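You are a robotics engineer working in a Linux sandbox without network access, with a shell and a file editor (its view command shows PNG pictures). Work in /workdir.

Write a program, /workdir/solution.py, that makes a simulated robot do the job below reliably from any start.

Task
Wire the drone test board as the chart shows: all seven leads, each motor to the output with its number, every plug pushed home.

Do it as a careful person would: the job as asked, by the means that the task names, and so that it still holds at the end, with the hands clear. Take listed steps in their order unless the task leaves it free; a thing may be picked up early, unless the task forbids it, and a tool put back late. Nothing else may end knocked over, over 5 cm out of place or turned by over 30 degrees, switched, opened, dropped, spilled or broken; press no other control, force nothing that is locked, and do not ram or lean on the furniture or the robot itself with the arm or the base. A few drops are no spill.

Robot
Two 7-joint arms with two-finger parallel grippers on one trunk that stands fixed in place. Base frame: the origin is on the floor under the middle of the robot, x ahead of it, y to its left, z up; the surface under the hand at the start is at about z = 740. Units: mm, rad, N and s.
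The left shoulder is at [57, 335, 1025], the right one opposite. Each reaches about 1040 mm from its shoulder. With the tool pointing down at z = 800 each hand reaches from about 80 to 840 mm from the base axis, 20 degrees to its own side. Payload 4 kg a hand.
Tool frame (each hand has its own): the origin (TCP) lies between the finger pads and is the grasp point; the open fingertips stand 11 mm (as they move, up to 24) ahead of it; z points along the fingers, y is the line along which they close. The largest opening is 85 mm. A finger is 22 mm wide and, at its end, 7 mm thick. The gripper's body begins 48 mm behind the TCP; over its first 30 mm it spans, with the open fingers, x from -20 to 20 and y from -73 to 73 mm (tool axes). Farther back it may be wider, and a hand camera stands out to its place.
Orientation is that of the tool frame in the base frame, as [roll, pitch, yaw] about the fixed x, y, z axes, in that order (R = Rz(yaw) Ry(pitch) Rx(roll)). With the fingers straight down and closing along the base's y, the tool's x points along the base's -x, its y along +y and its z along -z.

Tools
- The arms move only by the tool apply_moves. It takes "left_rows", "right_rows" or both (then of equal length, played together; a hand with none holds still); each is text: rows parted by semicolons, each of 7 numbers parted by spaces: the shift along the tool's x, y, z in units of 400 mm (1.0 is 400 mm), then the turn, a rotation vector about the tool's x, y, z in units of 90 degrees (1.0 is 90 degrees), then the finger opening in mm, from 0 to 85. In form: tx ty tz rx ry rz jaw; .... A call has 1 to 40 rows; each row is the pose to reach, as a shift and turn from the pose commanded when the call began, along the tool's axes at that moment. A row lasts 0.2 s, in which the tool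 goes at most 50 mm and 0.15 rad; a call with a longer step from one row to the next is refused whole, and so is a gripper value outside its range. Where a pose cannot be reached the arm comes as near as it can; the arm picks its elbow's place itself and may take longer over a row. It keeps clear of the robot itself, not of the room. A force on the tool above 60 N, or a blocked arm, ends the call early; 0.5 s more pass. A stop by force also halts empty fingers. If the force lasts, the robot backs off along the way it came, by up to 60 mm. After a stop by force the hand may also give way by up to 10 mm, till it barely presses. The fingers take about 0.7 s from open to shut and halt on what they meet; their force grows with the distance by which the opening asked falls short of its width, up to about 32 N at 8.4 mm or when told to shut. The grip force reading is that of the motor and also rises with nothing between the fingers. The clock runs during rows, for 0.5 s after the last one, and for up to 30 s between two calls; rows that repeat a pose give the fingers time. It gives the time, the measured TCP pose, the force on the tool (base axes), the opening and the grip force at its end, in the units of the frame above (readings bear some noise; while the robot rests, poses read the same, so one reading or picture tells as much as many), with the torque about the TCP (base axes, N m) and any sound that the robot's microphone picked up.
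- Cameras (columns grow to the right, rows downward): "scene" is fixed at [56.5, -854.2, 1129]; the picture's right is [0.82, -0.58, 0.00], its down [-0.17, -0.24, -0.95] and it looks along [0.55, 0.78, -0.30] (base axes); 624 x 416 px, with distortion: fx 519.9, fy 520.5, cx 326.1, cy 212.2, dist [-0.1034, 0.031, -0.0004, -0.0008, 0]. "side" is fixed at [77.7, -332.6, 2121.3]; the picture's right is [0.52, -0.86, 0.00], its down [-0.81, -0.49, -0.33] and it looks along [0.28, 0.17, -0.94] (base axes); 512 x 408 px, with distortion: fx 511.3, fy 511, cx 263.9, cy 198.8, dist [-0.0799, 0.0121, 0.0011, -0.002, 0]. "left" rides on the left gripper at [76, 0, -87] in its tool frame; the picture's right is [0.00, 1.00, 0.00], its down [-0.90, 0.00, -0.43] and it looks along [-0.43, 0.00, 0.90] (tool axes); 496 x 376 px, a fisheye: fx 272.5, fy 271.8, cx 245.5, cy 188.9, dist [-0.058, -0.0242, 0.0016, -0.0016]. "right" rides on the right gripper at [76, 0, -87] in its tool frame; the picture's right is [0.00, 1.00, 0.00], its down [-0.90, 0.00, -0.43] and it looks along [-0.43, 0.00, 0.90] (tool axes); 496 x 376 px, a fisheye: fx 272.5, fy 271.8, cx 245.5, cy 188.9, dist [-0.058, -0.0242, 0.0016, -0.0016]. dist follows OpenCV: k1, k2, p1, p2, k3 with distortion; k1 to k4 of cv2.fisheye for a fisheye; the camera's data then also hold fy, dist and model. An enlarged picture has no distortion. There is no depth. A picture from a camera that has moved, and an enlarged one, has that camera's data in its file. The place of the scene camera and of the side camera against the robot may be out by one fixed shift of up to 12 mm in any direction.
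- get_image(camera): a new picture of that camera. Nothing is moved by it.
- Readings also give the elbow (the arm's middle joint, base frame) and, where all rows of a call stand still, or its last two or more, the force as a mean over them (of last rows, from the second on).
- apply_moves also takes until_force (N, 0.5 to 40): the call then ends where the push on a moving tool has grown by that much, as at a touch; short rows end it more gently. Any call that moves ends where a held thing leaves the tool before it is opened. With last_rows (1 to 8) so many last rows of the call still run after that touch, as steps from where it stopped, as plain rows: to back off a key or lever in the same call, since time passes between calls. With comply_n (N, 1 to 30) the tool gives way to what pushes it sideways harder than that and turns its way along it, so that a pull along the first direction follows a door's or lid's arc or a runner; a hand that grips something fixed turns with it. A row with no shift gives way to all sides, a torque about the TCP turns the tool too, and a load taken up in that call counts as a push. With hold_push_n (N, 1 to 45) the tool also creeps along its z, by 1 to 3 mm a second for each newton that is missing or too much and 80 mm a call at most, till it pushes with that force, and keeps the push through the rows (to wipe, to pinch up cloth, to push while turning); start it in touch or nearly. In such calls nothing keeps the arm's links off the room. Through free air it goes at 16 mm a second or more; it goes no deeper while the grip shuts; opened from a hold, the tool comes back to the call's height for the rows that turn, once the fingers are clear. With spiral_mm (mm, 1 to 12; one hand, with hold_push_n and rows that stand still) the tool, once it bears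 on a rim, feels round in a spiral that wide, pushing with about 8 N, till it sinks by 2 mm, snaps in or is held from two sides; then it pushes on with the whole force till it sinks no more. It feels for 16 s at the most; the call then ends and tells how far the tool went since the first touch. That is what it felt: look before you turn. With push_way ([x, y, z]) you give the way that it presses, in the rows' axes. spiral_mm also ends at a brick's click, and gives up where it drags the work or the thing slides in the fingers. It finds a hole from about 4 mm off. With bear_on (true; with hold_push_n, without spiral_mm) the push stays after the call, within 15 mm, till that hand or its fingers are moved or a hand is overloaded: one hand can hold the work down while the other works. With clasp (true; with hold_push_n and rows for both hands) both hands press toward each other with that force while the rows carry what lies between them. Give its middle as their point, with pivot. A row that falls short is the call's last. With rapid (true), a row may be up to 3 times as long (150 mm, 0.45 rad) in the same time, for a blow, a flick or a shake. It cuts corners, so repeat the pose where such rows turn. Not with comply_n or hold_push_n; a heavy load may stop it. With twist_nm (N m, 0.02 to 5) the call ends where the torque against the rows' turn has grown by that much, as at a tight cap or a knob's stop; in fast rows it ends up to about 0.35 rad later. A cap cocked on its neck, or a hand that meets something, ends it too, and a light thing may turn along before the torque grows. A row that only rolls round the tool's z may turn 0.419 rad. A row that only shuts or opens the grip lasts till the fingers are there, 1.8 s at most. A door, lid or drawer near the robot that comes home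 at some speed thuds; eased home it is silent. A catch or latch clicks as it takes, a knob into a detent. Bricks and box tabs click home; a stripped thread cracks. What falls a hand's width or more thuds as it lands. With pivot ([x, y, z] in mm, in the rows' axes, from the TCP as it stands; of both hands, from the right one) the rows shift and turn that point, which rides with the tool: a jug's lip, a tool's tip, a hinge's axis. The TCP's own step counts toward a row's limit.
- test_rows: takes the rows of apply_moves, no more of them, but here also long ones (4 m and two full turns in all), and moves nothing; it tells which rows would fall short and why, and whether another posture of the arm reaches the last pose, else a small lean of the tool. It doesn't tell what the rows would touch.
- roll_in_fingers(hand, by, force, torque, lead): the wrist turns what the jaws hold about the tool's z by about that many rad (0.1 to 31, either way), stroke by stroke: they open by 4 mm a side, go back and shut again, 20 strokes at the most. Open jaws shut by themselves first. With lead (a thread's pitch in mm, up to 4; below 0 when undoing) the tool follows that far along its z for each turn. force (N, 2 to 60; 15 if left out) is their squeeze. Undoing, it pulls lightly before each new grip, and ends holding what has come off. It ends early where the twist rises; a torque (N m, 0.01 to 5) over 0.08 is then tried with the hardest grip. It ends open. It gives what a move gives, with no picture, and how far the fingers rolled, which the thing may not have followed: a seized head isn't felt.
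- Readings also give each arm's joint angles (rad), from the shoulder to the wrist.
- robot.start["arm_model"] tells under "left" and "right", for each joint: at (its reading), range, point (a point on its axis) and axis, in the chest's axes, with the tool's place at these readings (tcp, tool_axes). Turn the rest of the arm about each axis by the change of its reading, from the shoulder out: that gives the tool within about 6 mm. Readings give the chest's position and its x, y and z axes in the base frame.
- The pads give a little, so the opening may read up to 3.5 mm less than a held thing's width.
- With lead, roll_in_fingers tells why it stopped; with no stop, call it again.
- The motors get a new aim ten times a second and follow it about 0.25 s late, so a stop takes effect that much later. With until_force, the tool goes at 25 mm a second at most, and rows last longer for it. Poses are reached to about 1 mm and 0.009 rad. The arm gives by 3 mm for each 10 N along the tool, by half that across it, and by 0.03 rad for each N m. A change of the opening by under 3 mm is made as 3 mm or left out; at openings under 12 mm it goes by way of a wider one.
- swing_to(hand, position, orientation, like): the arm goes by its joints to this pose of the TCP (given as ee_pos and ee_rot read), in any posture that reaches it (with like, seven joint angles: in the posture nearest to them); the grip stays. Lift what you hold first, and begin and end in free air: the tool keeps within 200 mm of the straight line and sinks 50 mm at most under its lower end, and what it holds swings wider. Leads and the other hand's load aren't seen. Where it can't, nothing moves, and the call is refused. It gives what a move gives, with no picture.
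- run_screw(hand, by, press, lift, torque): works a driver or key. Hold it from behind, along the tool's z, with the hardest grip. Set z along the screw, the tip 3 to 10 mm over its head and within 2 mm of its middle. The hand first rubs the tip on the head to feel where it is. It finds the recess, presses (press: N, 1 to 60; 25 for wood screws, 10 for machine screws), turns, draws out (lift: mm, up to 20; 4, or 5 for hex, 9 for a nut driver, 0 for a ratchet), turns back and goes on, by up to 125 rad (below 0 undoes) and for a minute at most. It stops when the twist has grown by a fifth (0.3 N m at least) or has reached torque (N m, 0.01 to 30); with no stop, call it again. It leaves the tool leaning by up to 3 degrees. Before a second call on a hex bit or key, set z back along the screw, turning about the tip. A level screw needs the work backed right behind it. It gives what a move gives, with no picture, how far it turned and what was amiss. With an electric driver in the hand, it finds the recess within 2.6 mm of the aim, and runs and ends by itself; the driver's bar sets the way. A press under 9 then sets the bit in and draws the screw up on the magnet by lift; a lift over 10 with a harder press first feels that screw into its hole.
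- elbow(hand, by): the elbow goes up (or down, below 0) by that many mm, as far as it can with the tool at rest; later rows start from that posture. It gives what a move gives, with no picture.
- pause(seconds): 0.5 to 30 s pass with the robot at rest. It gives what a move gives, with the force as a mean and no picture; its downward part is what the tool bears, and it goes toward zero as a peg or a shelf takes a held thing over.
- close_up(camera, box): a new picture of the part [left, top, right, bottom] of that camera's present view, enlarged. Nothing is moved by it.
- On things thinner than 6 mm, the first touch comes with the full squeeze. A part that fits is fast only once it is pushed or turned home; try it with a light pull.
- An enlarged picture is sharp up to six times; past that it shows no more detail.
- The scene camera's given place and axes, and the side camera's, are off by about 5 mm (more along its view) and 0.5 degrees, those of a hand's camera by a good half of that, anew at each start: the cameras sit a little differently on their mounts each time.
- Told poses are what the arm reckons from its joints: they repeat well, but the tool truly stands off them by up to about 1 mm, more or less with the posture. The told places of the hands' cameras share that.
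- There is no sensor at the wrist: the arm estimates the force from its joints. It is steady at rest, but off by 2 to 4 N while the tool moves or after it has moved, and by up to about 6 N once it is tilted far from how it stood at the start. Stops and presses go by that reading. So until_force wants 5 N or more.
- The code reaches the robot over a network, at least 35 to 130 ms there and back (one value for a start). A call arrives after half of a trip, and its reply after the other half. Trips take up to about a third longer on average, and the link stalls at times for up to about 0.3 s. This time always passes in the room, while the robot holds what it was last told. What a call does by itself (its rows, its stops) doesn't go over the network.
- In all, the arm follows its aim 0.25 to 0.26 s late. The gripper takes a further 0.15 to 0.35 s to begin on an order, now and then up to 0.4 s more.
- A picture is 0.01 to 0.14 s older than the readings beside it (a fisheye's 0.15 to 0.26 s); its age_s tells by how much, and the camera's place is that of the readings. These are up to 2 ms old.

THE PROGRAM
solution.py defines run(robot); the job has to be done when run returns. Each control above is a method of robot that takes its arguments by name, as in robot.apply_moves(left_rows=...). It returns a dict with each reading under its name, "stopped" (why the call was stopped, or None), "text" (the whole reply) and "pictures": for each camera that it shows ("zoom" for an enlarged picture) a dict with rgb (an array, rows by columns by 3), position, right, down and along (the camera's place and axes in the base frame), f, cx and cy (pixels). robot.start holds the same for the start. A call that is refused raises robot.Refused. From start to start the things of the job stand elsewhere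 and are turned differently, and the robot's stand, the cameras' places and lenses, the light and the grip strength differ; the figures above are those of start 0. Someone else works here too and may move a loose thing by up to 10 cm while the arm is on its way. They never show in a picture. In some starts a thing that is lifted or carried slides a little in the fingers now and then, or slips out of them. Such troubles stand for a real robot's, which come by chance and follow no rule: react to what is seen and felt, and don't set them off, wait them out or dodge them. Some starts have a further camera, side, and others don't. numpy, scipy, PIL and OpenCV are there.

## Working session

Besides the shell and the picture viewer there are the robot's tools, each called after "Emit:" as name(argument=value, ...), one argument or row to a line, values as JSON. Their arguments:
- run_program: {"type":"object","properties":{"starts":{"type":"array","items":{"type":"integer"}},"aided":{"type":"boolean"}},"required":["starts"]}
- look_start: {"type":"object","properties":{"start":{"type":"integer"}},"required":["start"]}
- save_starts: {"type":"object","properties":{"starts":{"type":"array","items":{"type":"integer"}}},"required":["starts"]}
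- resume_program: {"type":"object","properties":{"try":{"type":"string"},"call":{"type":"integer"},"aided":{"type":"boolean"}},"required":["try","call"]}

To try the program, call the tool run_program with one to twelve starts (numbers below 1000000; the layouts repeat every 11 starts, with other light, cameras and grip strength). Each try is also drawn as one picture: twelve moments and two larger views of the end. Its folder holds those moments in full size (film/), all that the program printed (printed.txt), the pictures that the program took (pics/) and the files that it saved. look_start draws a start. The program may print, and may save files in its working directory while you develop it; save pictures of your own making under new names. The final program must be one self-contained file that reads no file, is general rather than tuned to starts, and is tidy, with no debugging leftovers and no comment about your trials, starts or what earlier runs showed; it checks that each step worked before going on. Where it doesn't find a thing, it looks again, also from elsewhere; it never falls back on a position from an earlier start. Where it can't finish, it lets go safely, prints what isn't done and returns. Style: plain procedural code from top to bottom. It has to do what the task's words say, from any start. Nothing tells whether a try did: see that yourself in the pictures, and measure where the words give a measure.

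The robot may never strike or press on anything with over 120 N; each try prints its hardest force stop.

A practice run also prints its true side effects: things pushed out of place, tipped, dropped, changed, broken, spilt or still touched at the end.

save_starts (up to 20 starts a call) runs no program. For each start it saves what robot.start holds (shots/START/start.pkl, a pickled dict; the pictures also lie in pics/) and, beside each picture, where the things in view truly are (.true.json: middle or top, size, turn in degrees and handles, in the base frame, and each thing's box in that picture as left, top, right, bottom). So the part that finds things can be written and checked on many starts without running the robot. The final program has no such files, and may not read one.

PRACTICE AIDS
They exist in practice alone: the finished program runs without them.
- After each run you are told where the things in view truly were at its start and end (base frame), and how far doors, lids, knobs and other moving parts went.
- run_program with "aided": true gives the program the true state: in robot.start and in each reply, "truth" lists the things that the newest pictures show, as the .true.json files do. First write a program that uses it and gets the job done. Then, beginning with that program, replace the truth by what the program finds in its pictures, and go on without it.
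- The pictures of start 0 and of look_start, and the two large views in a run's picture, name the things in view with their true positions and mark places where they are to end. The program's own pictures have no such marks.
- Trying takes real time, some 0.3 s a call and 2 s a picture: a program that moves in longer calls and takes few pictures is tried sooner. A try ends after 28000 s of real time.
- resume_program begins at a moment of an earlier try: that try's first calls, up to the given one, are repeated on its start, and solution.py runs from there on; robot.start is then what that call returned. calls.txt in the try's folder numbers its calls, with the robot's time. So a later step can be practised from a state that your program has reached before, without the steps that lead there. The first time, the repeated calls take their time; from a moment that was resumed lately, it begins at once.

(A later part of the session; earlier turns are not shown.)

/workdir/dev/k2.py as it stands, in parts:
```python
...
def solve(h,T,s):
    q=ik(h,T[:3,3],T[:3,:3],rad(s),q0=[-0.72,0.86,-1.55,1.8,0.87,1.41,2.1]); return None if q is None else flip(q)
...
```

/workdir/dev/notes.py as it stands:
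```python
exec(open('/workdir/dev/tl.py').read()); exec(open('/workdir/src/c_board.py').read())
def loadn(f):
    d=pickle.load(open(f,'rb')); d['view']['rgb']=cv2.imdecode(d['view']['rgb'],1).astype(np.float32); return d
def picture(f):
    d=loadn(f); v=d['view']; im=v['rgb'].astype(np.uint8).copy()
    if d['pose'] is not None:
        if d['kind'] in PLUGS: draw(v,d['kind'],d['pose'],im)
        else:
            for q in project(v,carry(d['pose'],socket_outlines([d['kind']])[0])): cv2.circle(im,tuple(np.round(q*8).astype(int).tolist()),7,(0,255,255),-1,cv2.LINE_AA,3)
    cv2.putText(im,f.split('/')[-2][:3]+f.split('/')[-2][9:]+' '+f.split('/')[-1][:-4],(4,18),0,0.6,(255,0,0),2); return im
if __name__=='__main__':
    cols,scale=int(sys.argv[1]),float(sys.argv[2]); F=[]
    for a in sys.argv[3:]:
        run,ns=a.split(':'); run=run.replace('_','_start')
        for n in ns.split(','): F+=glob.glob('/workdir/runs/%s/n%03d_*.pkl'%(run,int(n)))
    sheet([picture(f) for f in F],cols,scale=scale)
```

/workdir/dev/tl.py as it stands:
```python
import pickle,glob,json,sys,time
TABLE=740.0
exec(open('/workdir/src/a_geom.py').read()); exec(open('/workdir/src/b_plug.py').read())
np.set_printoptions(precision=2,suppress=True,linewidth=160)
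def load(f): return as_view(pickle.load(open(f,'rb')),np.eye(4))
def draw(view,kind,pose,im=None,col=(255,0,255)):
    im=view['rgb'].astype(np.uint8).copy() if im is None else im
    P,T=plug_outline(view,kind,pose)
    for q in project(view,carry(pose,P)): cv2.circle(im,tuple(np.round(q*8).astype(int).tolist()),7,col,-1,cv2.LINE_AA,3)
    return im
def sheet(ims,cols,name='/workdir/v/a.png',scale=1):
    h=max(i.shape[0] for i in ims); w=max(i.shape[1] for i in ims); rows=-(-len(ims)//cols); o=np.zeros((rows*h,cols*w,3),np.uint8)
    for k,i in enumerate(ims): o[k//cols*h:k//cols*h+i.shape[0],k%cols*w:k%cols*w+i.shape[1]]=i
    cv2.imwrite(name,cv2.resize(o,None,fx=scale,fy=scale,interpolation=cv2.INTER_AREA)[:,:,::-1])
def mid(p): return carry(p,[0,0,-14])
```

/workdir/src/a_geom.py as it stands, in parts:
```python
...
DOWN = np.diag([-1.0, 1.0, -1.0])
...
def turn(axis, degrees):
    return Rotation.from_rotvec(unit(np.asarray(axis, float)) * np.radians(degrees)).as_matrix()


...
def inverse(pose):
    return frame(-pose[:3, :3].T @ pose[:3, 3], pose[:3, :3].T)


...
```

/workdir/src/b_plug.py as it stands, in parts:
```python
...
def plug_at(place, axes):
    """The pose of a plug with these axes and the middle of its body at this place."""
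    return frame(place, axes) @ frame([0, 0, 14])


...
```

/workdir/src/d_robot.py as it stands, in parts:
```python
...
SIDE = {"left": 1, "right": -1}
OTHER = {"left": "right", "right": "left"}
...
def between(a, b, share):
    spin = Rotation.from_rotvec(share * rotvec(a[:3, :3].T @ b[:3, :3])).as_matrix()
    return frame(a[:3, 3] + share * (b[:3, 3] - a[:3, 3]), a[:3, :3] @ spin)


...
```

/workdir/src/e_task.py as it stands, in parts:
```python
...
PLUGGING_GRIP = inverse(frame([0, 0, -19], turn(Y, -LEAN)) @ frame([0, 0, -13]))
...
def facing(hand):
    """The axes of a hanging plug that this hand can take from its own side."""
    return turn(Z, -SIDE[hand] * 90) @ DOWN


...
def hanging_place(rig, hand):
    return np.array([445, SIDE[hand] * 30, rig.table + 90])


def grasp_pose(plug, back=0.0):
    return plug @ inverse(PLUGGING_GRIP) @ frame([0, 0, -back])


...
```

```bash
cd /workdir && cat > dev/k3.py <<'E'
exec(open('/workdir/dev/k2.py').read().split("if __name__=='__main__':\n  print")[0])
h='left'
def show2(w,tilt,yaw=90,reach=75,high=248):
    way=turn(Z,-SIDE[h]*w)@X; axes=turn(np.cross(Z,way),tilt)@turn(Z,SIDE[h]*yaw)@DOWN@turn(Y,180)
    return plug_at(hanging_place(rig,OTHER[h])+reach*way+high*Z,axes)@inverse(PLUGGING_GRIP)
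g=grasp_pose(plug_at(hanging_place(rig,h),facing(h)))
for w in (30,45,60,90):
  for tilt in (60,80,100,120):
    T=show2(w,tilt); out=[]
    for s in (50,65,80):
        Q=[solve(h,between(g,T,a),s) for a in np.linspace(0,1,7)]
        out.append('--' if any(q is None for q in Q) else 'min %.2f end %s'%(min(-q[5] for q in Q),Q[-1][3:]))
    print(w,tilt,'toolz',T[:3,2],'toolx',T[:3,0],' | '.join(out))
E
python3 dev/k3.py
```

```text
[[-3.1 -2.2 -3.1  0.  -3.1 -2.  -3.1]
 [ 3.1  2.2  3.1  2.5  3.1  2.   3.1]]
30 60 toolz [ 0.5 -0.8  0.2] toolx [0.6 0.5 0.6] min 0.43 end [ 2.3  0.6 -1.2 -0.2] | min 0.69 end [ 2.3  0.5 -1.1  0.1] | min 0.91 end [ 2.3  0.4 -1.   0.3]
30 80 toolz [ 0.5 -0.8 -0.1] toolx [0.8 0.4 0.5] min 0.43 end [ 2.3  0.2 -0.8 -0.3] | min 0.68 end [ 2.3 -0.1 -0.8  0.1] | min 0.84 end [ 2.3 -0.3 -0.8  0.4]
30 100 toolz [ 0.5 -0.8 -0.4] toolx [0.9 0.3 0.3] min 0.29 end [ 2.1 -0.8 -0.3  0.3] | min 0.49 end [ 2.1 -1.1 -0.5  0.7] | min 0.72 end [ 2.1 -1.1 -0.7  0.9]
30 120 toolz [ 0.3 -0.7 -0.7] toolx [0.9 0.3 0.1] min 0.49 end [ 1.7 -2.4 -0.5  1.7] | min 0.69 end [ 1.7 -2.1 -0.7  1.4] | min 0.90 end [ 1.7 -1.8 -0.9  1.3]
45 60 toolz [ 0.4 -0.9  0.1] toolx [0.5 0.3 0.8] min 0.42 end [ 2.2  0.7 -0.9 -0.2] | min 0.68 end [ 2.2  0.6 -0.8  0.1] | min 0.65 end [ 2.2  0.4 -0.7  0.5]
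45 80 toolz [ 0.4 -0.9 -0.2] toolx [0.7 0.1 0.7] min 0.39 end [ 2.1  0.4 -0.4 -0.3] | min 0.37 end [ 2.1 -0.2 -0.4  0.4] | min 0.49 end [ 2.1 -0.6 -0.5  1. ]
45 100 toolz [ 0.3 -0.8 -0.5] toolx [ 0.9 -0.   0.5] min 0.23 end [ 1.9 -2.4 -0.2  2.3] | min 0.43 end [ 1.9 -1.9 -0.4  1.8] | min 0.66 end [ 1.9 -1.7 -0.7  1.7]
45 120 toolz [ 0.1 -0.7 -0.7] toolx [ 1.  -0.1  0.3] min 0.49 end [ 1.5 -2.7 -0.8  2.4] | min 0.69 end [ 1.5 -2.4 -0.9  2.1] | min 0.91 end [ 1.5 -2.1 -1.1  2. ]
60 60 toolz [ 0.3 -1.   0. ] toolx [0.4 0.1 0.9] min 0.42 end [ 2.1  1.  -0.7 -0.2] | min 0.51 end [ 2.1  0.8 -0.5  0.1] | min 0.37 end [ 2.1  0.4 -0.4  0.6]
60 80 toolz [ 0.2 -0.9 -0.3] toolx [ 0.6 -0.1  0.8] min 0.17 end [ 2.   1.2 -0.2 -0.8] | min 0.10 end [ 2.  -0.9 -0.1  1.5] | min 0.33 end [ 2.  -1.3 -0.3  1.9]
60 100 toolz [ 0.1 -0.8 -0.6] toolx [ 0.7 -0.4  0.6] min 0.41 end [ 1.7 -2.8 -0.5  3. ] | min 0.58 end [ 1.7 -2.3 -0.6  2.6] | min 0.76 end [ 1.7 -2.  -0.8  2.4]
60 120 toolz [ 0.  -0.6 -0.8] toolx [ 0.8 -0.5  0.4] min 0.49 end [ 1.3 -2.7 -1.   2.8] | min 0.69 end [ 1.3 -2.5 -1.1  2.6] | min 0.91 end [ 1.3 -2.2 -1.2  2.5]
90 60 toolz [-0. -1. -0.] toolx [ 0. -0.  1.] min 0.41 end [ 2.   1.6 -0.6 -0.4] | min 0.37 end [ 2.   1.7 -0.4 -0.4] | min 0.13 end [ 2.   2.2 -0.1 -0.8]
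90 80 toolz [-0.  -0.9 -0.4] toolx [ 0.  -0.4  0.9] min 0.11 end [ 1.9  2.5 -0.4 -1.5] | min 0.14 end [ 1.9 -3.  -0.3 -2.2] | min 0.39 end [ 1.9 -2.3 -0.4 -2.8]
90 100 toolz [-0.  -0.7 -0.7] toolx [ 0.  -0.7  0.7] min 0.45 end [ 1.6 -2.9 -0.7 -2.4] | min 0.63 end [ 1.6 -2.5 -0.8 -2.7] | min 0.84 end [ 1.6 -2.2 -0.9 -3. ]
90 120 toolz [-0.  -0.5 -0.9] toolx [ 0.  -0.9  0.5] min 0.49 end [ 1.3 -2.7 -1.2 -2.7] | min 0.69 end [ 1.3 -2.4 -1.3 -2.9] | min 0.91 end [ 1.3 -2.2 -1.4 -3. ]
```

View /workdir/runs/016_start5/film.png

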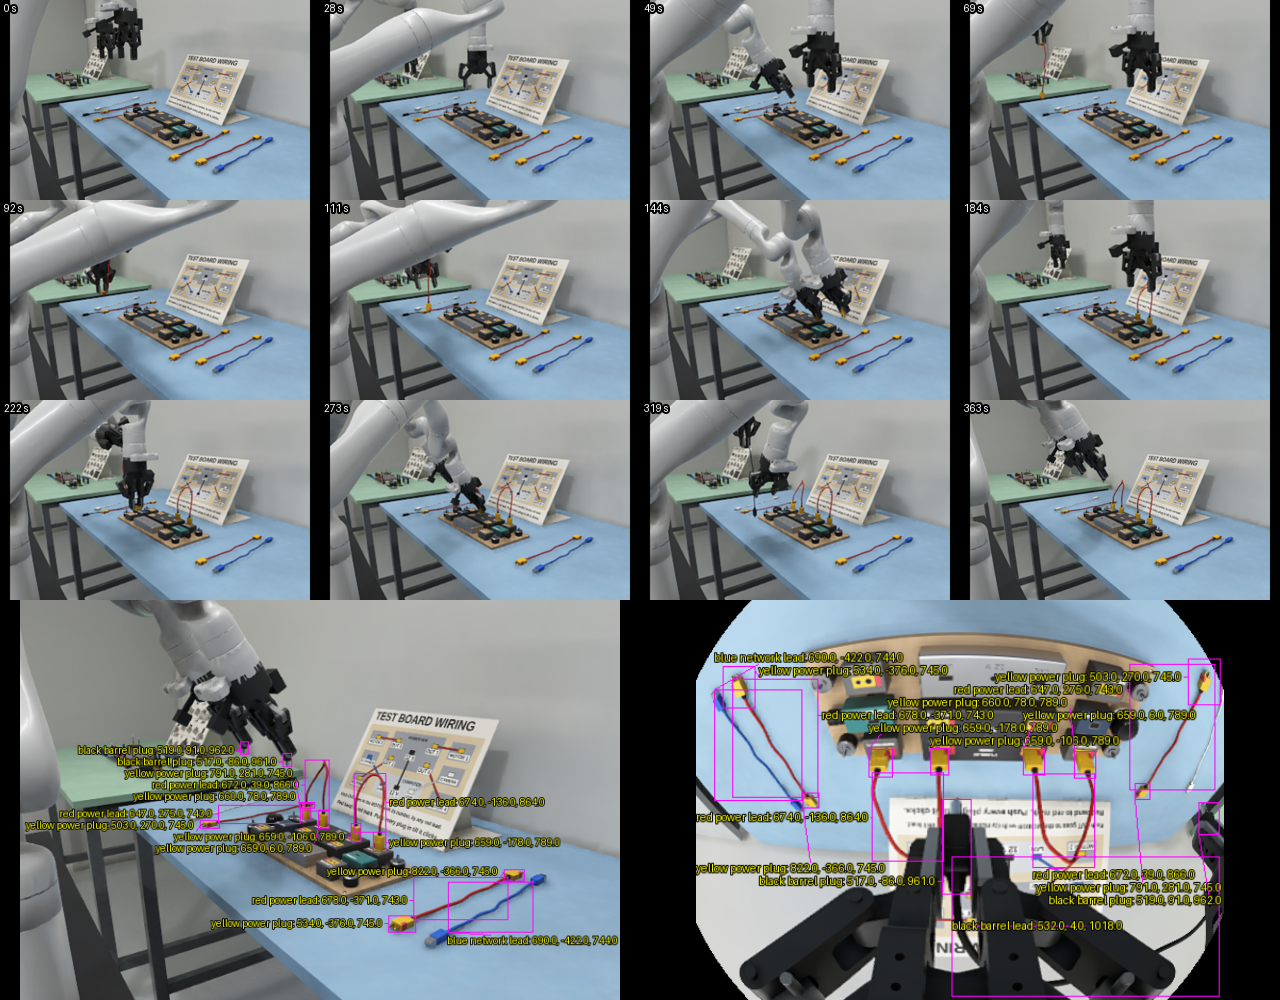

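```bash
cd /workdir && grep lying runs/016_start3/log.txt | cut -c1-200; python3 dev/notes.py 3 0.8 016_3:1,16,17,18,19 016_2:9
```

```text
n001 t=58.8 c=25 lying red at [ 407.1 -357.2  745.6] axis [-0.98 -0.19 -0.05] yaw 11 TRUE [-0.4  1.8  1.8] tilt 90/87 score=0.53 share=0.26 crowded=0.02 band=-0.95
n002 t=61.0 c=27 lying red at [ 438.1 -296.5  745.2] axis [-0.99 -0.14 -0.02] yaw 8 TRUE [-0.1  0.9  2. ] tilt 90/89 score=0.62 share=0.49 crowded=0.0 band=-0.97
n016 t=214.8 c=103 lying red at [ 406.8 -357.3  745.3] axis [-0.98 -0.19 -0.08] yaw 11 TRUE [-0.1  1.8  1.5] tilt 90/85 score=0.54 share=0.27 crowded=0.02 band=-0.95
n017 t=217.3 c=105 lying red at [517.  181.7 745.9] axis [-0.98 -0.18  0.01] yaw 10 TRUE [-1.1 -1.3  0.3] tilt 90/90 score=0.54 share=0.36 crowded=0.07 band=0.17
n018 t=219.7 c=107 lying red at [527.  251.4 746.3] axis [-0.94 -0.34 -0.03] yaw 20 TRUE [-0.4  0.8 -0.3] tilt 88/88 score=0.45 share=0.4 crowded=0.31 band=-0.54
n019 t=222.8 c=109 lying red at [ 691.  -327.1  746.3] axis [0.98 0.2  0.02] yaw -169 TRUE [-1.   2.  -1.4] tilt 90/89 score=0.55 share=0.31 crowded=0.07 band=0.95
```

```bash
cd /workdir; ls; wc -l src/*.py; cat build.sh; cat src/a_geom.py src/b_plug.py
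```

```text
build.sh
dev
pics
runs
shots
solution.py
src
start0
v
  123 src/a_geom.py
  239 src/b_plug.py
   99 src/c_board.py
  142 src/d_robot.py
  283 src/e_task.py
   42 src/z_debug.py
  928 total
#!/bin/sh
cd /workdir; cat src/[a-e]_*.py "$@" src/z_debug.py > solution.py; python3 -c "import ast;ast.parse(open('/workdir/solution.py').read())"
"""Wires the drone test board: seven leads, each taken up with two hands and pushed home."""
import time
from types import SimpleNamespace

import cv2
import numpy as np
from scipy.ndimage import gaussian_filter1d, maximum_filter
from scipy.optimize import least_squares
from scipy.spatial.transform import Rotation

# ---------------------------------------------------------------- geometry

X, Y, Z = np.eye(3)
DOWN = np.diag([-1.0, 1.0, -1.0])


def unit(v):
    return v / np.maximum(np.linalg.norm(v, axis=-1, keepdims=True), 1e-9)


def turn(axis, degrees):
    return Rotation.from_rotvec(unit(np.asarray(axis, float)) * np.radians(degrees)).as_matrix()


def rotvec(matrix):
    return Rotation.from_matrix(matrix).as_rotvec()


def frame(place, axes=np.eye(3)):
    pose = np.eye(4)
    pose[:3, :3], pose[:3, 3] = axes, place
    return pose


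def inverse(pose):
    return frame(-pose[:3, :3].T @ pose[:3, 3], pose[:3, :3].T)


def carry(pose, points):
    return np.asarray(points, float) @ pose[:3, :3].T + pose[:3, 3]


def nudge(six):
    """The small pose given by a shift in mm and a rotation vector in degrees."""
    return frame(six[:3], Rotation.from_rotvec(np.radians(six[3:6])).as_matrix())


def shifted(pose, shift):
    return frame(pose[:3, 3] + shift, pose[:3, :3])


def apart(a, b):
    """Distance in mm and angle in degrees between two poses."""
    return (np.linalg.norm(a[:3, 3] - b[:3, 3]),
            np.degrees(np.linalg.norm(rotvec(a[:3, :3].T @ b[:3, :3]))))


def heading(v):
    return np.degrees(np.arctan2(v[1], v[0]))


def wrap(degrees):
    return (degrees + 180) % 360 - 180


# ---------------------------------------------------------------- pictures

def project(view, points, pose=None):
    """Pixels at which a view shows points of the base frame."""
    v = carry(inverse(view["pose"] if pose is None else pose), points)
    if view["dist"] is None:
        flat = v[..., :2] / np.maximum(v[..., 2:], 1.0)
    else:
        r = np.maximum(np.linalg.norm(v[..., :2], axis=-1, keepdims=True), 1e-9)
        angle = np.minimum(np.arctan2(r, v[..., 2:]), 1.5)
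        bent = angle * (1 + sum(k * angle ** (2 * i + 2) for i, k in enumerate(view["dist"])))
        flat = v[..., :2] / r * bent
    return flat * view["focal"] + view["middle"]


def as_view(picture, mount):
    told = frame(picture["position"], np.c_[picture["right"], picture["down"], picture["along"]])
    told[:3, :3] = Rotation.from_matrix(told[:3, :3]).as_matrix()
    return {"rgb": picture["rgb"].astype(np.float32), "told": told, "pose": told @ mount,
            "focal": np.array([picture["f"], picture.get("fy", picture["f"])]),
            "middle": np.array([picture["cx"], picture["cy"]]) - 0.5,
            "dist": picture["dist"] if picture.get("model") == "fisheye" else None}


def sample(image, pixels):
    pixels = pixels.astype(np.float32)
    return cv2.remap(image, pixels[..., 0], pixels[..., 1], cv2.INTER_LINEAR, borderMode=cv2.BORDER_REPLICATE)


def in_picture(view, pixels, margin=0):
    size = np.array(view["rgb"].shape[1::-1])
    return np.all((pixels >= margin) & (pixels <= size - 1 - margin), axis=-1)


def find_edges(view, pixels, normals, reach):
    """The strongest colour step near each pixel along its normal: its place and its strength."""
    step = max(0.5, reach / 16)
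    along = np.arange(-reach - 3 * step, reach + 3.1 * step, step)
    lines = pixels[:, None] + along[:, None] * normals[:, None]
    aside = (normals[:, ::-1] * [1, -1])[:, None] * max(1.0, step)
    profile = sum(sample(view["rgb"], lines + k * aside) for k in (-1, 0, 1)) / 3
    slope = np.linalg.norm(gaussian_filter1d(profile, 1.5, axis=1, order=1), axis=2)
    peaks = (slope[:, 1:-1] >= slope[:, :-2]) & (slope[:, 1:-1] > slope[:, 2:]) & (abs(along[1:-1]) <= reach)
    merit = peaks * np.sqrt(slope[:, 1:-1]) * np.exp(-0.8 * (along[1:-1] / reach) ** 2)
    best, rows = merit.argmax(axis=1) + 1, np.arange(len(pixels))
    before, top, after = (slope[rows, best + k] for k in (-1, 0, 1))
    offset = along[best] + step * 0.5 * (before - after) / np.minimum(before - 2 * top + after, -1e-6)
    strength = top * 4 * peaks[rows, best - 1] * in_picture(view, pixels, reach + 2)
    return pixels + np.clip(offset, -reach, reach)[:, None] * normals, strength


def edge_marks(view, points, tangents, reach):
    """For points on an outline: the edges found in the picture, their normals and weights."""
    pixels = project(view, points)
    way = unit(project(view, points + 0.2 * tangents) - pixels)
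    normals = way[:, ::-1] * [1, -1]
    found, strength = find_edges(view, pixels, normals, reach)
    return found, normals, np.clip((strength - 6) / 20, 0, 1)

# ---------------------------------------------------------------- plugs
# A plug's frame lies in the middle of its body's front face: z along the pins, y along its width
# (toward the red band), x through its thickness. A seated plug has the axes DOWN.

PLUGS = {
    "red": {"body": (11.0, 21.0, 28.0), "round": 1.5, "nose": 9.7, "cable": 4.6, "colours": ("yellow", "red")},
    "black": {"body": (11.0, 13.0, 28.0), "round": 2.5, "nose": 9.5, "cable": 3.6, "colours": ("black", "black")},
    "white": {"body": (10.0, 17.0, 28.0), "round": 1.5, "nose": 9.0, "cable": 4.0, "colours": ("white", "white")},
    "blue": {"body": (11.9, 14.85, 25.9), "round": 1.5, "nose": 13.5, "cable": 4.6, "colours": ("blue", "blue")},
}


def rod(y, *rings):
    """Corner points of a round part, from (z, radius) pairs."""
    a = np.arange(20) * np.pi / 10
    return np.vstack([np.c_[r * np.cos(a), y + r * np.sin(a), z + 0 * a] for z, r in rings])


def block(*rings):
    """Corner points of an angular part, from (z, thickness, width) triples."""
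    return np.array([(i * t / 2, j * w / 2, z) for z, t, w in rings for i in (-1, 1) for j in (-1, 1)])


def rounded(thick, wide, long, radius):
    corners = block((-radius, thick - 2 * radius, wide - 2 * radius),
                    (radius - long, thick - 2 * radius, wide - 2 * radius))
    ways = unit(np.array([(i, j, k) for i in range(3) for j in range(3) for k in range(3)][1:], float))
    return np.vstack([c + radius * ways * np.sign(c + [0, 0, long / 2]) for c in corners])


def plug_parts(kind, cable=8.0):
    """The convex parts of a plug with a piece of its cable, as (name, corner points)."""
    plug = PLUGS[kind]
    long, nose, r = plug["body"][2], plug["nose"], plug["cable"] / 2
    noses = {
        "red": [rod(5.5, (0, 2.5), (nose - 2, 2.5), (nose, 1.4)), rod(-5.5, (0, 1.9), (nose - 2, 1.9), (nose, 1.0))],
        "black": [rod(0, (0, 2.75), (nose - 2, 2.75), (nose, 1.4))],
        "white": [block((0, 4.3, 12.1), (nose - 1.7, 4.3, 12.1), (nose, 2.4, 10.2))],
        "blue": [block((0, 7.9, 11.8), (nose - 2.3, 7.9, 11.8), (nose, 4.4, 9.4))],
    }[kind]
    return [("body", rounded(*plug["body"], plug["round"])), *(("nose", n) for n in noses),
            ("sleeve", rod(0, (-long, 4.3), (-long - 7.4, 3.2))),
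            ("cable", rod(0, (-long - 7.4, r), (-long - 7.4 - cable, r)))]


def silhouettes(view, parts, pose):
    """The parts as a view shows them, the farthest first: name, outline in the plug and in pixels."""
    eye = carry(inverse(pose), view["pose"][:3, 3])
    shown = []
    for name, corners in sorted(parts, key=lambda part: tuple(
            -abs(eye[i] - np.clip(eye[i], part[1][:, i].min(), part[1][:, i].max())) for i in (2, 1))):
        pixels = project(view, carry(pose, corners)).astype(np.float32)
        hull = cv2.convexHull(pixels, returnPoints=False)[:, 0]
        shown.append((name, corners[hull], pixels[hull]))
    return shown


def plug_outline(view, kind, pose, held=False):
    """Points, in the plug's frame, along its visible outlines, and their tangents; of a held plug,
    not those beside the finger pads."""
    shown = silhouettes(view, plug_parts(kind), pose)
    points, tangents = [], []
    for i, (name, corners, _) in enumerate(shown):
        if name == "cable":
            continue
        sides = np.roll(corners, -1, axis=0) - corners
        ends = np.r_[0, np.cumsum(np.linalg.norm(sides, axis=1))]
        places = np.arange(0.35, ends[-1], 0.7)
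        side = np.searchsorted(ends, places) - 1
        ways = unit(sides[side])
        along = corners[side] + ways * (places - ends[side])[:, None]
        for point, way, pixel in zip(along, ways, project(view, carry(pose, along))):
            if held and name == "body" and point[2] < -6 and abs(point[1]) > PLUGS[kind]["body"][1] / 2 - 1.5:
                continue
            if all(cv2.pointPolygonTest(cover, tuple(pixel), True) < -2 for _, _, cover in shown[i + 1:]):
                points.append(point)
                tangents.append(way)
    return np.array(points), np.array(tangents)


def ramp(values, low, high):
    return np.clip((values - low) / (high - low), 0, 1)


def tints(rgb):
    """Red against blue, green against both, and brightness, all as logarithms."""
    red, green, blue = np.moveaxis(np.log(rgb + 12), -1, 0)
    return np.stack([red - blue, green - (red + blue) / 2, (red + green + blue) / 3], axis=-1)


def table_tints(rgb):
    """The tints of the light blue table top in a picture, or None if it hardly shows."""
    t = tints(rgb[::3, ::3]).reshape(-1, 3)
    t = t[(t[:, 0] < -0.09) & (t[:, 0] > -0.8) & (abs(t[:, 1]) < 0.13) & (t[:, 2] > 4.3)]
    if len(t) < 0.04 * rgb[::3, ::3, 0].size:
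        return None
    return np.median(t[t[:, 2] >= np.percentile(t[:, 2], 40)], axis=0)


def colour_maps(rgb, table):
    """How much each pixel looks like each colour, from 0 to 1."""
    table = np.array([-0.3, 0.03, 5.2]) if table is None else table
    warm, green, bright = np.moveaxis(tints(rgb) - table, -1, 0)
    grey = max(-table[0], 0.16)
    neutral = ramp(warm / grey, 0.3, 0.7) * ramp(warm - grey, 0.45, 0.3)
    return {
        "yellow": ramp(warm - grey, 0.25, 0.55) * ramp(green, 0.02, 0.1),
        "red": ramp(warm - grey, 0.2, 0.5) * ramp(green, -0.05, -0.15),
        "blue": ramp(warm, -0.2, -0.45) * ramp(green, 0.12, 0.04),
        "black": np.maximum(ramp(bright, -0.7, -1.0) * ramp(abs(warm - 0.8 * grey), 0.5, 0.3),
                            ramp(bright, -0.25, -0.5) * neutral),
        "white": ramp(bright, -0.9, -0.6) * neutral,
        "table": ramp(warm / grey, 0.7, 0.3) * ramp(warm, -0.45, -0.25) * ramp(bright, -1.0, -0.7),
    }


def search_plug(view, kind, poses, normal, radius, scale, cable=12.0, count=1):
    """Slides a plug, in each of some poses, over the plane through them: the best (score, pose) pairs."""
    eye, centre = view["pose"][:3, 3], middle(poses[0])
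    normal = unit(normal) * np.sign(normal @ (centre - eye))
    first = unit(np.cross(normal, Y if abs(normal[1]) < 0.7 else X))
    axes = np.c_[first, np.cross(normal, first), normal]
    local = axes.T @ (centre - eye)
    flat = {"pose": frame(eye, axes), "focal": scale * local[2], "middle": -scale * local[:2], "dist": None}
    parts = plug_parts(kind, cable)
    shapes = [silhouettes(flat, parts, pose) for pose in poses]
    half = int(max(abs(pixels).max() for shape in shapes for _, _, pixels in shape) + 5 * scale)
    span = half + int(radius * scale)
    steps = np.arange(-span, span + 1) / scale
    pixels = project(view, centre + steps[None, :, None] * axes[:, 0] + steps[:, None, None] * axes[:, 1])
    maps = colour_maps(sample(view["rgb"], pixels), table_tints(view["rgb"]))
    body_map, cable_map = ((maps[c] * in_picture(view, pixels)).astype(np.float32) for c in PLUGS[kind]["colours"])
    if kind == "red":
        body_map = np.maximum(body_map, 0.5 * cable_map)
    rim_map = np.float32(np.maximum(body_map, 0.5 * (1 - maps["table"])))
    scores = []
    for shape in shapes:
        label = np.zeros((2 * half + 1, 2 * half + 1), np.uint8)
        for name, _, outline in shape:
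            cv2.fillConvexPoly(label, np.round((outline + half) * 16).astype(np.int32),
                               {"body": 1, "cable": 2, "sleeve": 3 if kind == "red" else 1, "nose": 3}[name], shift=4)
        gap = cv2.distanceTransform((label == 0).astype(np.uint8), cv2.DIST_L2, 3) / scale
        around = (gap > 1.5 / scale) & (gap < 5)
        by_cord = cv2.dilate((label == 2).astype(np.uint8), np.ones((int(9 * scale),) * 2)) > 0
        body, rim, cord, cord_rim = (
            cv2.matchTemplate(colour, np.float32(mask / max(mask.sum(), 1)), cv2.TM_CCORR) for colour, mask in
            ((body_map, label == 1), (rim_map, around), (cable_map, label == 2), (cable_map, around & by_cord)))
        scores.append(body ** 2 * (1 - rim) ** 2 * (0.55 + 0.45 * (cord - cord_rim)))
    best, which = np.max(scores, axis=0), np.argmax(scores, axis=0)
    rows, columns = np.nonzero(best == maximum_filter(best, int(15 * scale)))
    found = []
    for i in np.argsort(-best[rows, columns])[:count]:
        shift = axes[:, :2] @ (np.array([columns[i], rows[i]]) - (span - half)) / scale
        found.append((float(best[rows[i], columns[i]]), shifted(poses[which[rows[i], columns[i]]], shift)))
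    return found


def fit_plug(views, kind, start, expected, spread, reaches=(2.0, 1.5, 1.0, 0.6, 0.4), held=False):
    """Lays a plug's outline onto the edges in some views. `spread` tells how far, along and about its own
    axes, it may be from `expected`. Gives the pose and the share of the outline that met an edge."""
    centre = frame([0, 0, -14])
    scales = [view["focal"][0] / np.linalg.norm(middle(start) - view["pose"][:3, 3]) for view in views]
    offset = inverse(expected @ centre) @ start @ centre
    values = np.r_[offset[:3, 3], np.degrees(rotvec(offset[:3, :3])), np.zeros(2 * len(views))]
    spread = np.r_[spread, np.full(2 * len(views), 0.25 if len(views) > 1 else 0.02)]

    def pose_of(values):
        return expected @ centre @ nudge(values) @ inverse(centre)

    def gaps(values):
        pose = pose_of(values)
        return np.concatenate([np.sum(((project(view, carry(pose, points)) - found) / scale + drift) * normals, axis=1)
                               for view, scale, drift, (points, found, normals, _) in
                               zip(views, scales, values[6:].reshape(-1, 2), marks)])

    def misfit(values):
        g, soft = gaps(values), reach / 4
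        return np.r_[np.sign(g) * soft * np.sqrt(weights * np.log1p((g / soft) ** 2)) / 0.25, values / spread]

    for reach in reaches:
        pose, marks = pose_of(values), []
        for view, scale, drift in zip(views, scales, values[6:].reshape(-1, 2)):
            points, tangents = plug_outline(view, kind, pose, held)
            marks.append((points, *edge_marks(dict(view, middle=view["middle"] + drift * scale), carry(pose, points),
                                              tangents @ pose[:3, :3].T, max(2.0, reach * scale))))
        weights = np.concatenate([mark[3] for mark in marks])
        values = least_squares(misfit, values, method="lm", max_nfev=6 * len(values)).x
    return pose_of(values), float(np.mean((abs(gaps(values)) < 0.22) * np.minimum(2 * weights, 1)))


def search_held(view, kind, expected):
    """The pose near an expected one, slid between the pads, whose outline lies best on edges."""
    points, tangents = plug_outline(view, kind, expected, held=True)
    scale = view["focal"][0] / np.linalg.norm(middle(expected) - view["pose"][:3, 3])
    soft = cv2.GaussianBlur(16 * np.sqrt(view["rgb"]), (0, 0), 0.35 * scale)
    way = unit(project(view, carry(expected, points + 0.2 * tangents)) - project(view, carry(expected, points)))
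    shifts = np.mgrid[0:1, -2.4:2.5:0.3, -13:13.1:0.3].reshape(3, -1).T
    pixels = project(view, carry(expected, points + shifts[:, None]))
    across, down = (sample(cv2.Sobel(soft, cv2.CV_32F, dx, 1 - dx) * scale / 8, pixels) for dx in (1, 0))
    over = np.sum((across * way[:, 1:] - down * way[:, :1]) ** 2, axis=2)
    along = np.sum((across * way[:, :1] + down * way[:, 1:]) ** 2, axis=2)
    scores = np.mean(np.tanh(np.sqrt(np.maximum(over - 2 * along, 0)) / 40), axis=1) - 0.006 * abs(shifts[:, 2])
    return expected @ frame(shifts[scores.argmax()])


def crossing(views, points):
    """Where the rays from some views through a point each come closest to one another."""
    eyes = [view["pose"][:3, 3] for view in views]
    across = [np.eye(3) - np.outer(unit(point - eye), unit(point - eye)) for eye, point in zip(eyes, points)]
    return np.linalg.solve(sum(across), sum(a @ eye for a, eye in zip(across, eyes)))


def spun(plug, degrees):
    """The same plug, turned about the upright through its middle."""
    return plug_at(middle(plug), turn(Z, degrees) @ plug[:3, :3])


def middle(plug):
    return carry(plug, [0, 0, -14])


def plug_at(place, axes):
    """The pose of a plug with these axes and the middle of its body at this place."""
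    return frame(place, axes) @ frame([0, 0, 14])


def lying(kind, place, level, degrees):
    """A plug that lies flat on a level with its pins toward a heading."""
    return plug_at([place[0], place[1], level + PLUGS[kind]["body"][0] / 2], turn(Z, degrees) @ np.c_[Z, -Y, X])


def band_side(view, plug):
    """Above 0 where a red lead's plug shows its band on the plug's +y side, below 0 on the other."""
    face = 5.5 * np.sign(carry(inverse(plug), view["pose"][:3, 3])[0])
    along, across = np.meshgrid(np.linspace(-10, -3.5, 6), np.linspace(7, 9.5, 4))
    green = [np.median(tints(sample(view["rgb"], project(view, carry(
        plug, np.dstack([0 * along + face, side * across, along])))))[..., 1]) for side in (1, -1)]
    return green[1] - green[0]
```

```bash
cd /workdir; cat src/c_board.py src/d_robot.py
```

```text
# ---------------------------------------------------------------- the board
# The board's frame lies in the middle of the plane of its sockets, x away from the robot.

SOCKETS = {
    "MOTOR 1": ("red", 54, -128), "OUT 1": ("red", 54, -56), "OUT 3": ("red", 54, 56), "MOTOR 3": ("red", 54, 128),
    "OUT 4": ("red", 10, -56), "OUT 2": ("red", 10, 56), "MOTOR 4": ("red", -54, -128), "MOTOR 2": ("red", -54, 128),
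    "hub 12 V": ("black", 32, 0), "computer 12 V": ("black", -52, 0),
    "CAMERA": ("white", 2, -128), "USB": ("white", -52, -46),
    "SCANNER": ("blue", 2, 128), "LAN": ("blue", -52, 46),
}
# The chart's connections, those far from the robot first so that no plug stands in a later one's way.
CHART = [("OUT 1", "MOTOR 1"), ("OUT 3", "MOTOR 3"), ("hub 12 V", "computer 12 V"),
         ("OUT 4", "MOTOR 4"), ("OUT 2", "MOTOR 2"), ("CAMERA", "USB"), ("SCANNER", "LAN")]
SOCKET_HEIGHT = 36.0
BOARD_HALF = np.array([82.0, 192.0])


def socket_pose(board, name):
    """The pose of a plug that is home in this socket."""
    return board @ frame([*SOCKETS[name][1:], 0], DOWN)


def rectangle(half_x, low_y, high_y):
    corners = np.array([(-half_x, low_y, 0), (half_x, low_y, 0), (half_x, high_y, 0), (-half_x, high_y, 0)])
    sides = np.roll(corners, -1, axis=0) - corners
    return [(c + share * s, unit(s)) for c, s in zip(corners, sides) for share in np.linspace(0.15, 0.85, 7)]


def circle(y, radius):
    return [(np.array([radius * np.cos(a), y + radius * np.sin(a), 0]), np.array([-np.sin(a), np.cos(a), 0]))
            for a in np.arange(16) * np.pi / 8]


def socket_outlines(names):
    """Points and tangents, in the board's frame, of the outlines that these sockets show."""
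    shapes = {"red": rectangle(7.1, -12.1, 18.1) + circle(5.5, 2.95) + circle(-5.5, 2.23), "black": circle(0, 3.12) * 2,
              "white": rectangle(2.78, -6.57, 6.57), "blue": rectangle(4.45, -6.45, 6.45)}
    pairs = [(point + [*SOCKETS[name][1:], 0], way) for name in names for point, way in shapes[SOCKETS[name][0]]]
    return np.array([p for p, _ in pairs]), np.array([w for _, w in pairs])


def search_board(view, level):
    """The board's rough pose, from the pattern of its eight yellow and red sockets, or None."""
    xs, ys = np.arange(330, 900, 1.0), np.arange(-450, 450, 1.0)
    pixels = project(view, np.dstack([*np.meshgrid(xs, ys, indexing="ij"), np.full((len(xs), len(ys)), level)]))
    maps = colour_maps(sample(view["rgb"], pixels), table_tints(view["rgb"]))
    marks = np.float32(np.maximum(maps["yellow"], maps["red"]) * in_picture(view, pixels))
    marks = cv2.morphologyEx(marks, cv2.MORPH_CLOSE, np.ones((8, 8)))
    blobs = np.clip(cv2.blur(marks, (31, 15)) - cv2.blur(marks, (45, 29)), 0, 1)
    pattern = np.array([(x, y + 3, 0) for kind, x, y in SOCKETS.values() if kind == "red"], float)
    best = (0.25, None)
    for degrees in np.arange(-25, 25.1, 1):
        cells = np.round(pattern @ turn(Z, degrees).T).astype(int)
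        votes = np.mean([np.roll(blobs, -cell[:2], axis=(0, 1)) for cell in cells], axis=0)
        i, j = np.unravel_index(votes.argmax(), votes.shape)
        if votes[i, j] > best[0]:
            best = (votes[i, j], frame([xs[i], ys[j], level], turn(Z, degrees)))
    return best[1]


def board_in_view(view, board, names, spread, reaches):
    """Lays socket outlines onto a view's edges: the board's pose as that view tells it, and the share that fits."""
    points, tangents = socket_outlines(names)
    centre = frame(points.mean(axis=0))
    scale = view["focal"][0] / np.linalg.norm(carry(board, points[0]) - view["pose"][:3, 3])

    def pose_of(six):
        return board @ centre @ nudge(six) @ inverse(centre)

    def gaps(six):
        return np.sum((project(view, carry(pose_of(six), points)) - found) * normals, axis=1) / scale

    def misfit(six):
        g, soft = gaps(six), reach / 3
        return np.r_[np.sign(g) * soft * np.sqrt(weights * np.log1p((g / soft) ** 2)) / 0.2, six / spread]

    six, warm = np.zeros(6), dict(view, rgb=np.repeat(view["rgb"][..., :1] - view["rgb"][..., 2:], 3, axis=2))
    for reach in reaches:
        pose = pose_of(six)
        found, normals, weights = edge_marks(view if reach < 2 else warm, carry(pose, points),
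                                             tangents @ pose[:3, :3].T, max(1.5, reach * scale))
        six = least_squares(misfit, six, method="lm", max_nfev=60).x
    return pose_of(six), float(np.mean((abs(gaps(six)) < max(0.25, 0.7 / scale)) * np.minimum(2 * weights, 1)))


def solve_mounts(sights, board):
    """The board's pose and each hand camera's true seat, from (hand, told camera pose, board as seen) triples."""
    def misfit(values):
        guess = board @ nudge(np.r_[values[:3], 0, 0, values[3]])
        gaps = [values[4:] / np.tile([2.5] * 3 + [0.3] * 3, 2)]
        for hand, told, seen in sights:
            seat = nudge(values[4:10] if hand == "left" else values[10:])
            gap = inverse(guess) @ told @ seat @ inverse(told) @ seen
            gaps.append(np.r_[gap[:3, 3] / 0.5, np.degrees(rotvec(gap[:3, :3])) / 0.15])
        return np.concatenate(gaps)

    values = least_squares(misfit, np.zeros(16), loss="soft_l1", f_scale=2).x
    return board @ nudge(np.r_[values[:3], 0, 0, values[3]]), {"left": nudge(values[4:10]), "right": nudge(values[10:])}

# ---------------------------------------------------------------- the robot

HANDS = ("left", "right")
SIDE = {"left": 1, "right": -1}
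OTHER = {"left": "right", "right": "left"}
ELBOW_OUT = [-0.72, 0.86, -1.55, 1.8, -2.27, -1.41, -1.01]


class Trouble(Exception):
    """A step did not work out."""


def tool(rig, hand):
    return frame(rig.reading[hand + "_ee_pos"], Rotation.from_euler("xyz", rig.reading[hand + "_ee_rot"]).as_matrix())


def rest_pose(hand):
    return frame([505, SIDE[hand] * 310, 965], DOWN)


def between(a, b, share):
    spin = Rotation.from_rotvec(share * rotvec(a[:3, :3].T @ b[:3, :3])).as_matrix()
    return frame(a[:3, 3] + share * (b[:3, 3] - a[:3, 3]), a[:3, :3] @ spin)


def play(rig, starts, paths, **options):
    """One call that takes each hand through its poses, counted from its pose in `starts`."""
    rows = {}
    for hand, poses in paths.items():
        steps = [inverse(starts[hand]) @ pose for pose in poses]
        rows[hand + "_rows"] = "; ".join(" ".join(
            f"{v:.6f}" for v in (*step[:3, 3] / 400, *rotvec(step[:3, :3]) / (np.pi / 2), rig.jaw[hand])) for step in steps)
    rig.reading = rig.robot.apply_moves(**rows, **options)


def move(rig, goals, step=45.0, settle=1, ease=3, **options):
    """Takes hands together through their lists of poses, speeding up and slowing down over `ease` rows."""
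    ways = {hand: [tool(rig, hand), *poses] for hand, poses in goals.items()}
    legs = np.max([[max(mm / step, degrees / 8, 1e-3) for mm, degrees in map(apart, way, way[1:])]
                   for way in ways.values()], axis=0)
    marks = np.r_[0, np.cumsum(legs)]
    speeds = np.convolve(np.ones(int(np.ceil(marks[-1]))), np.ones(ease))
    places = np.interp(np.cumsum(speeds) / speeds.sum() * marks[-1], marks, np.arange(len(marks)))
    places = np.r_[places, [len(legs)] * settle]
    poses = {hand: [way[0]] + [between(way[min(int(p), len(legs) - 1)], way[min(int(p), len(legs) - 1) + 1],
                                       p - min(int(p), len(legs) - 1)) for p in places] for hand, way in ways.items()}
    first = 0
    while first < len(places):
        last = first + 1
        while last < min(len(places), first + 40) and all(apart(p[first], p[last + 1])[1] < 165 for p in poses.values()):
            last += 1
        play(rig, {hand: p[first] for hand, p in poses.items()},
             {hand: p[first + 1:last + 1] for hand, p in poses.items()}, **options)
        first = last
        if rig.reading["stopped"]:
            if options:
                return
            raise Trouble("a move was stopped: " + rig.reading["stopped"])
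    for hand, way in ways.items():
        mm, degrees = apart(tool(rig, hand), way[-1])
        if not options and (mm > 8 or degrees > 5):
            raise Trouble(f"the {hand} hand ended {mm:.0f} mm and {degrees:.0f} degrees short of its goal")


def inch(rig, hand, shift, spin=np.eye(3), rows=1):
    """Shifts the pose that a hand is told to hold by a little, and turns it about its held plug's tip."""
    at = tool(rig, hand)
    tip = carry(at @ rig.held[hand], [0, 0, PLUGS[rig.kind]["nose"]])
    goal = frame(tip + shift, spin) @ frame(-tip) @ at
    play(rig, {hand: at}, {hand: [between(at, goal, (i + 1) / rows) for i in range(rows)]})


def set_jaw(rig, hand, opening):
    rig.jaw[hand] = opening
    play(rig, {hand: np.eye(4)}, {hand: [np.eye(4)]})
    return rig.reading[hand + "_gripper_width"]


def wait(rig, seconds):
    rig.reading = rig.robot.pause(seconds=seconds)


def look(rig, hand, around=None, size=0.0):
    """A view from a hand's camera: the whole picture, or enlarged `size` mm to all sides of a point."""
    if around is None:
        return as_view(rig.robot.get_image(camera=hand)["pictures"][hand], rig.mount[hand])
    lens = rig.lens[hand]
    camera = tool(rig, hand) @ rig.seat[hand] @ rig.mount[hand]
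    half = np.clip(size * lens["focal"][0] / np.linalg.norm(around - camera[:3, 3]), 42, 150)
    centre = np.clip(project(lens, around, camera), half, np.array(lens["rgb"].shape[1::-1]) - 1 - half)
    box = [int(v) for v in (*(centre - half), *(centre + half))]
    return as_view(rig.robot.close_up(camera=hand, box=box)["pictures"]["zoom"], rig.mount[hand])


def aimed_at(rig, hand, point, axes, distance):
    """The tool pose with these axes whose camera has a point a little above the middle of its picture."""
    seat = rig.seat[hand]
    return frame(point - axes @ carry(seat, distance * unit(np.array([0, -0.15, 1]))), axes)


def turn_wrists_over(rig):
    """Brings both arms to the posture, elbow out and wrist turned over, that reaches all poses of the job."""
    for hand in HANDS:
        for place in ([450, 280, 950], [500, 330, 1000], [430, 350, 1040], [540, 300, 960], [470, 400, 980]):
            place = [place[0], SIDE[hand] * place[1], place[2]]
            try:
                rig.reading = rig.robot.swing_to(hand=hand, position=place, orientation=[np.pi, 0, np.pi], like=ELBOW_OUT)
            except rig.robot.Refused:
                move(rig, {hand: [frame(place, DOWN)]})
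            if rig.reading[hand + "_joint angles"][5] < 0:
                break
        else:
            raise Trouble(f"the {hand} arm found no way to its working posture")


def measure_board(rig):
    """Finds the board, and from three views of it with each hand how the hands' cameras truly sit."""
    rig.board = None
    for hand, x, y in (("right", 520, -120), ("left", 520, 100), ("right", 600, -250), ("left", 600, 250)):
        move(rig, {hand: [frame([x, y, 1010], DOWN)]})
        rig.board = search_board(look(rig, hand), 740 + SOCKET_HEIGHT)
        if rig.board is not None:
            break
        move(rig, {hand: [rest_pose(hand)]})
    else:
        raise Trouble("the board is not to be seen")
    sights = []
    for hand in (hand, OTHER[hand]):
        for axes in (turn(Z, -SIDE[hand] * 70) @ DOWN, turn(Z, SIDE[hand] * 25) @ DOWN, DOWN @ turn(Y, -LEAN)):
            move(rig, {hand: [aimed_at(rig, hand, rig.board[:3, 3], axes, 230)]}, settle=3)
            view = look(rig, hand)
            rough = search_board(view, rig.board[2, 3])
            if rough is not None:
                seen, share = board_in_view(view, rough, SOCKETS, np.array([8, 8, 8, 1, 1, 3]), (4, 3, 2, 1.2, 1))
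                if share > 0.55:
                    sights.append((hand, view["told"], seen))
        move(rig, {hand: [rest_pose(hand)]})
    if len(sights) < 3:
        raise Trouble("the board's sockets are not to be made out")
    rig.board, rig.mount = solve_mounts(sights, rig.board)
    rig.table = rig.board[2, 3] - SOCKET_HEIGHT
```

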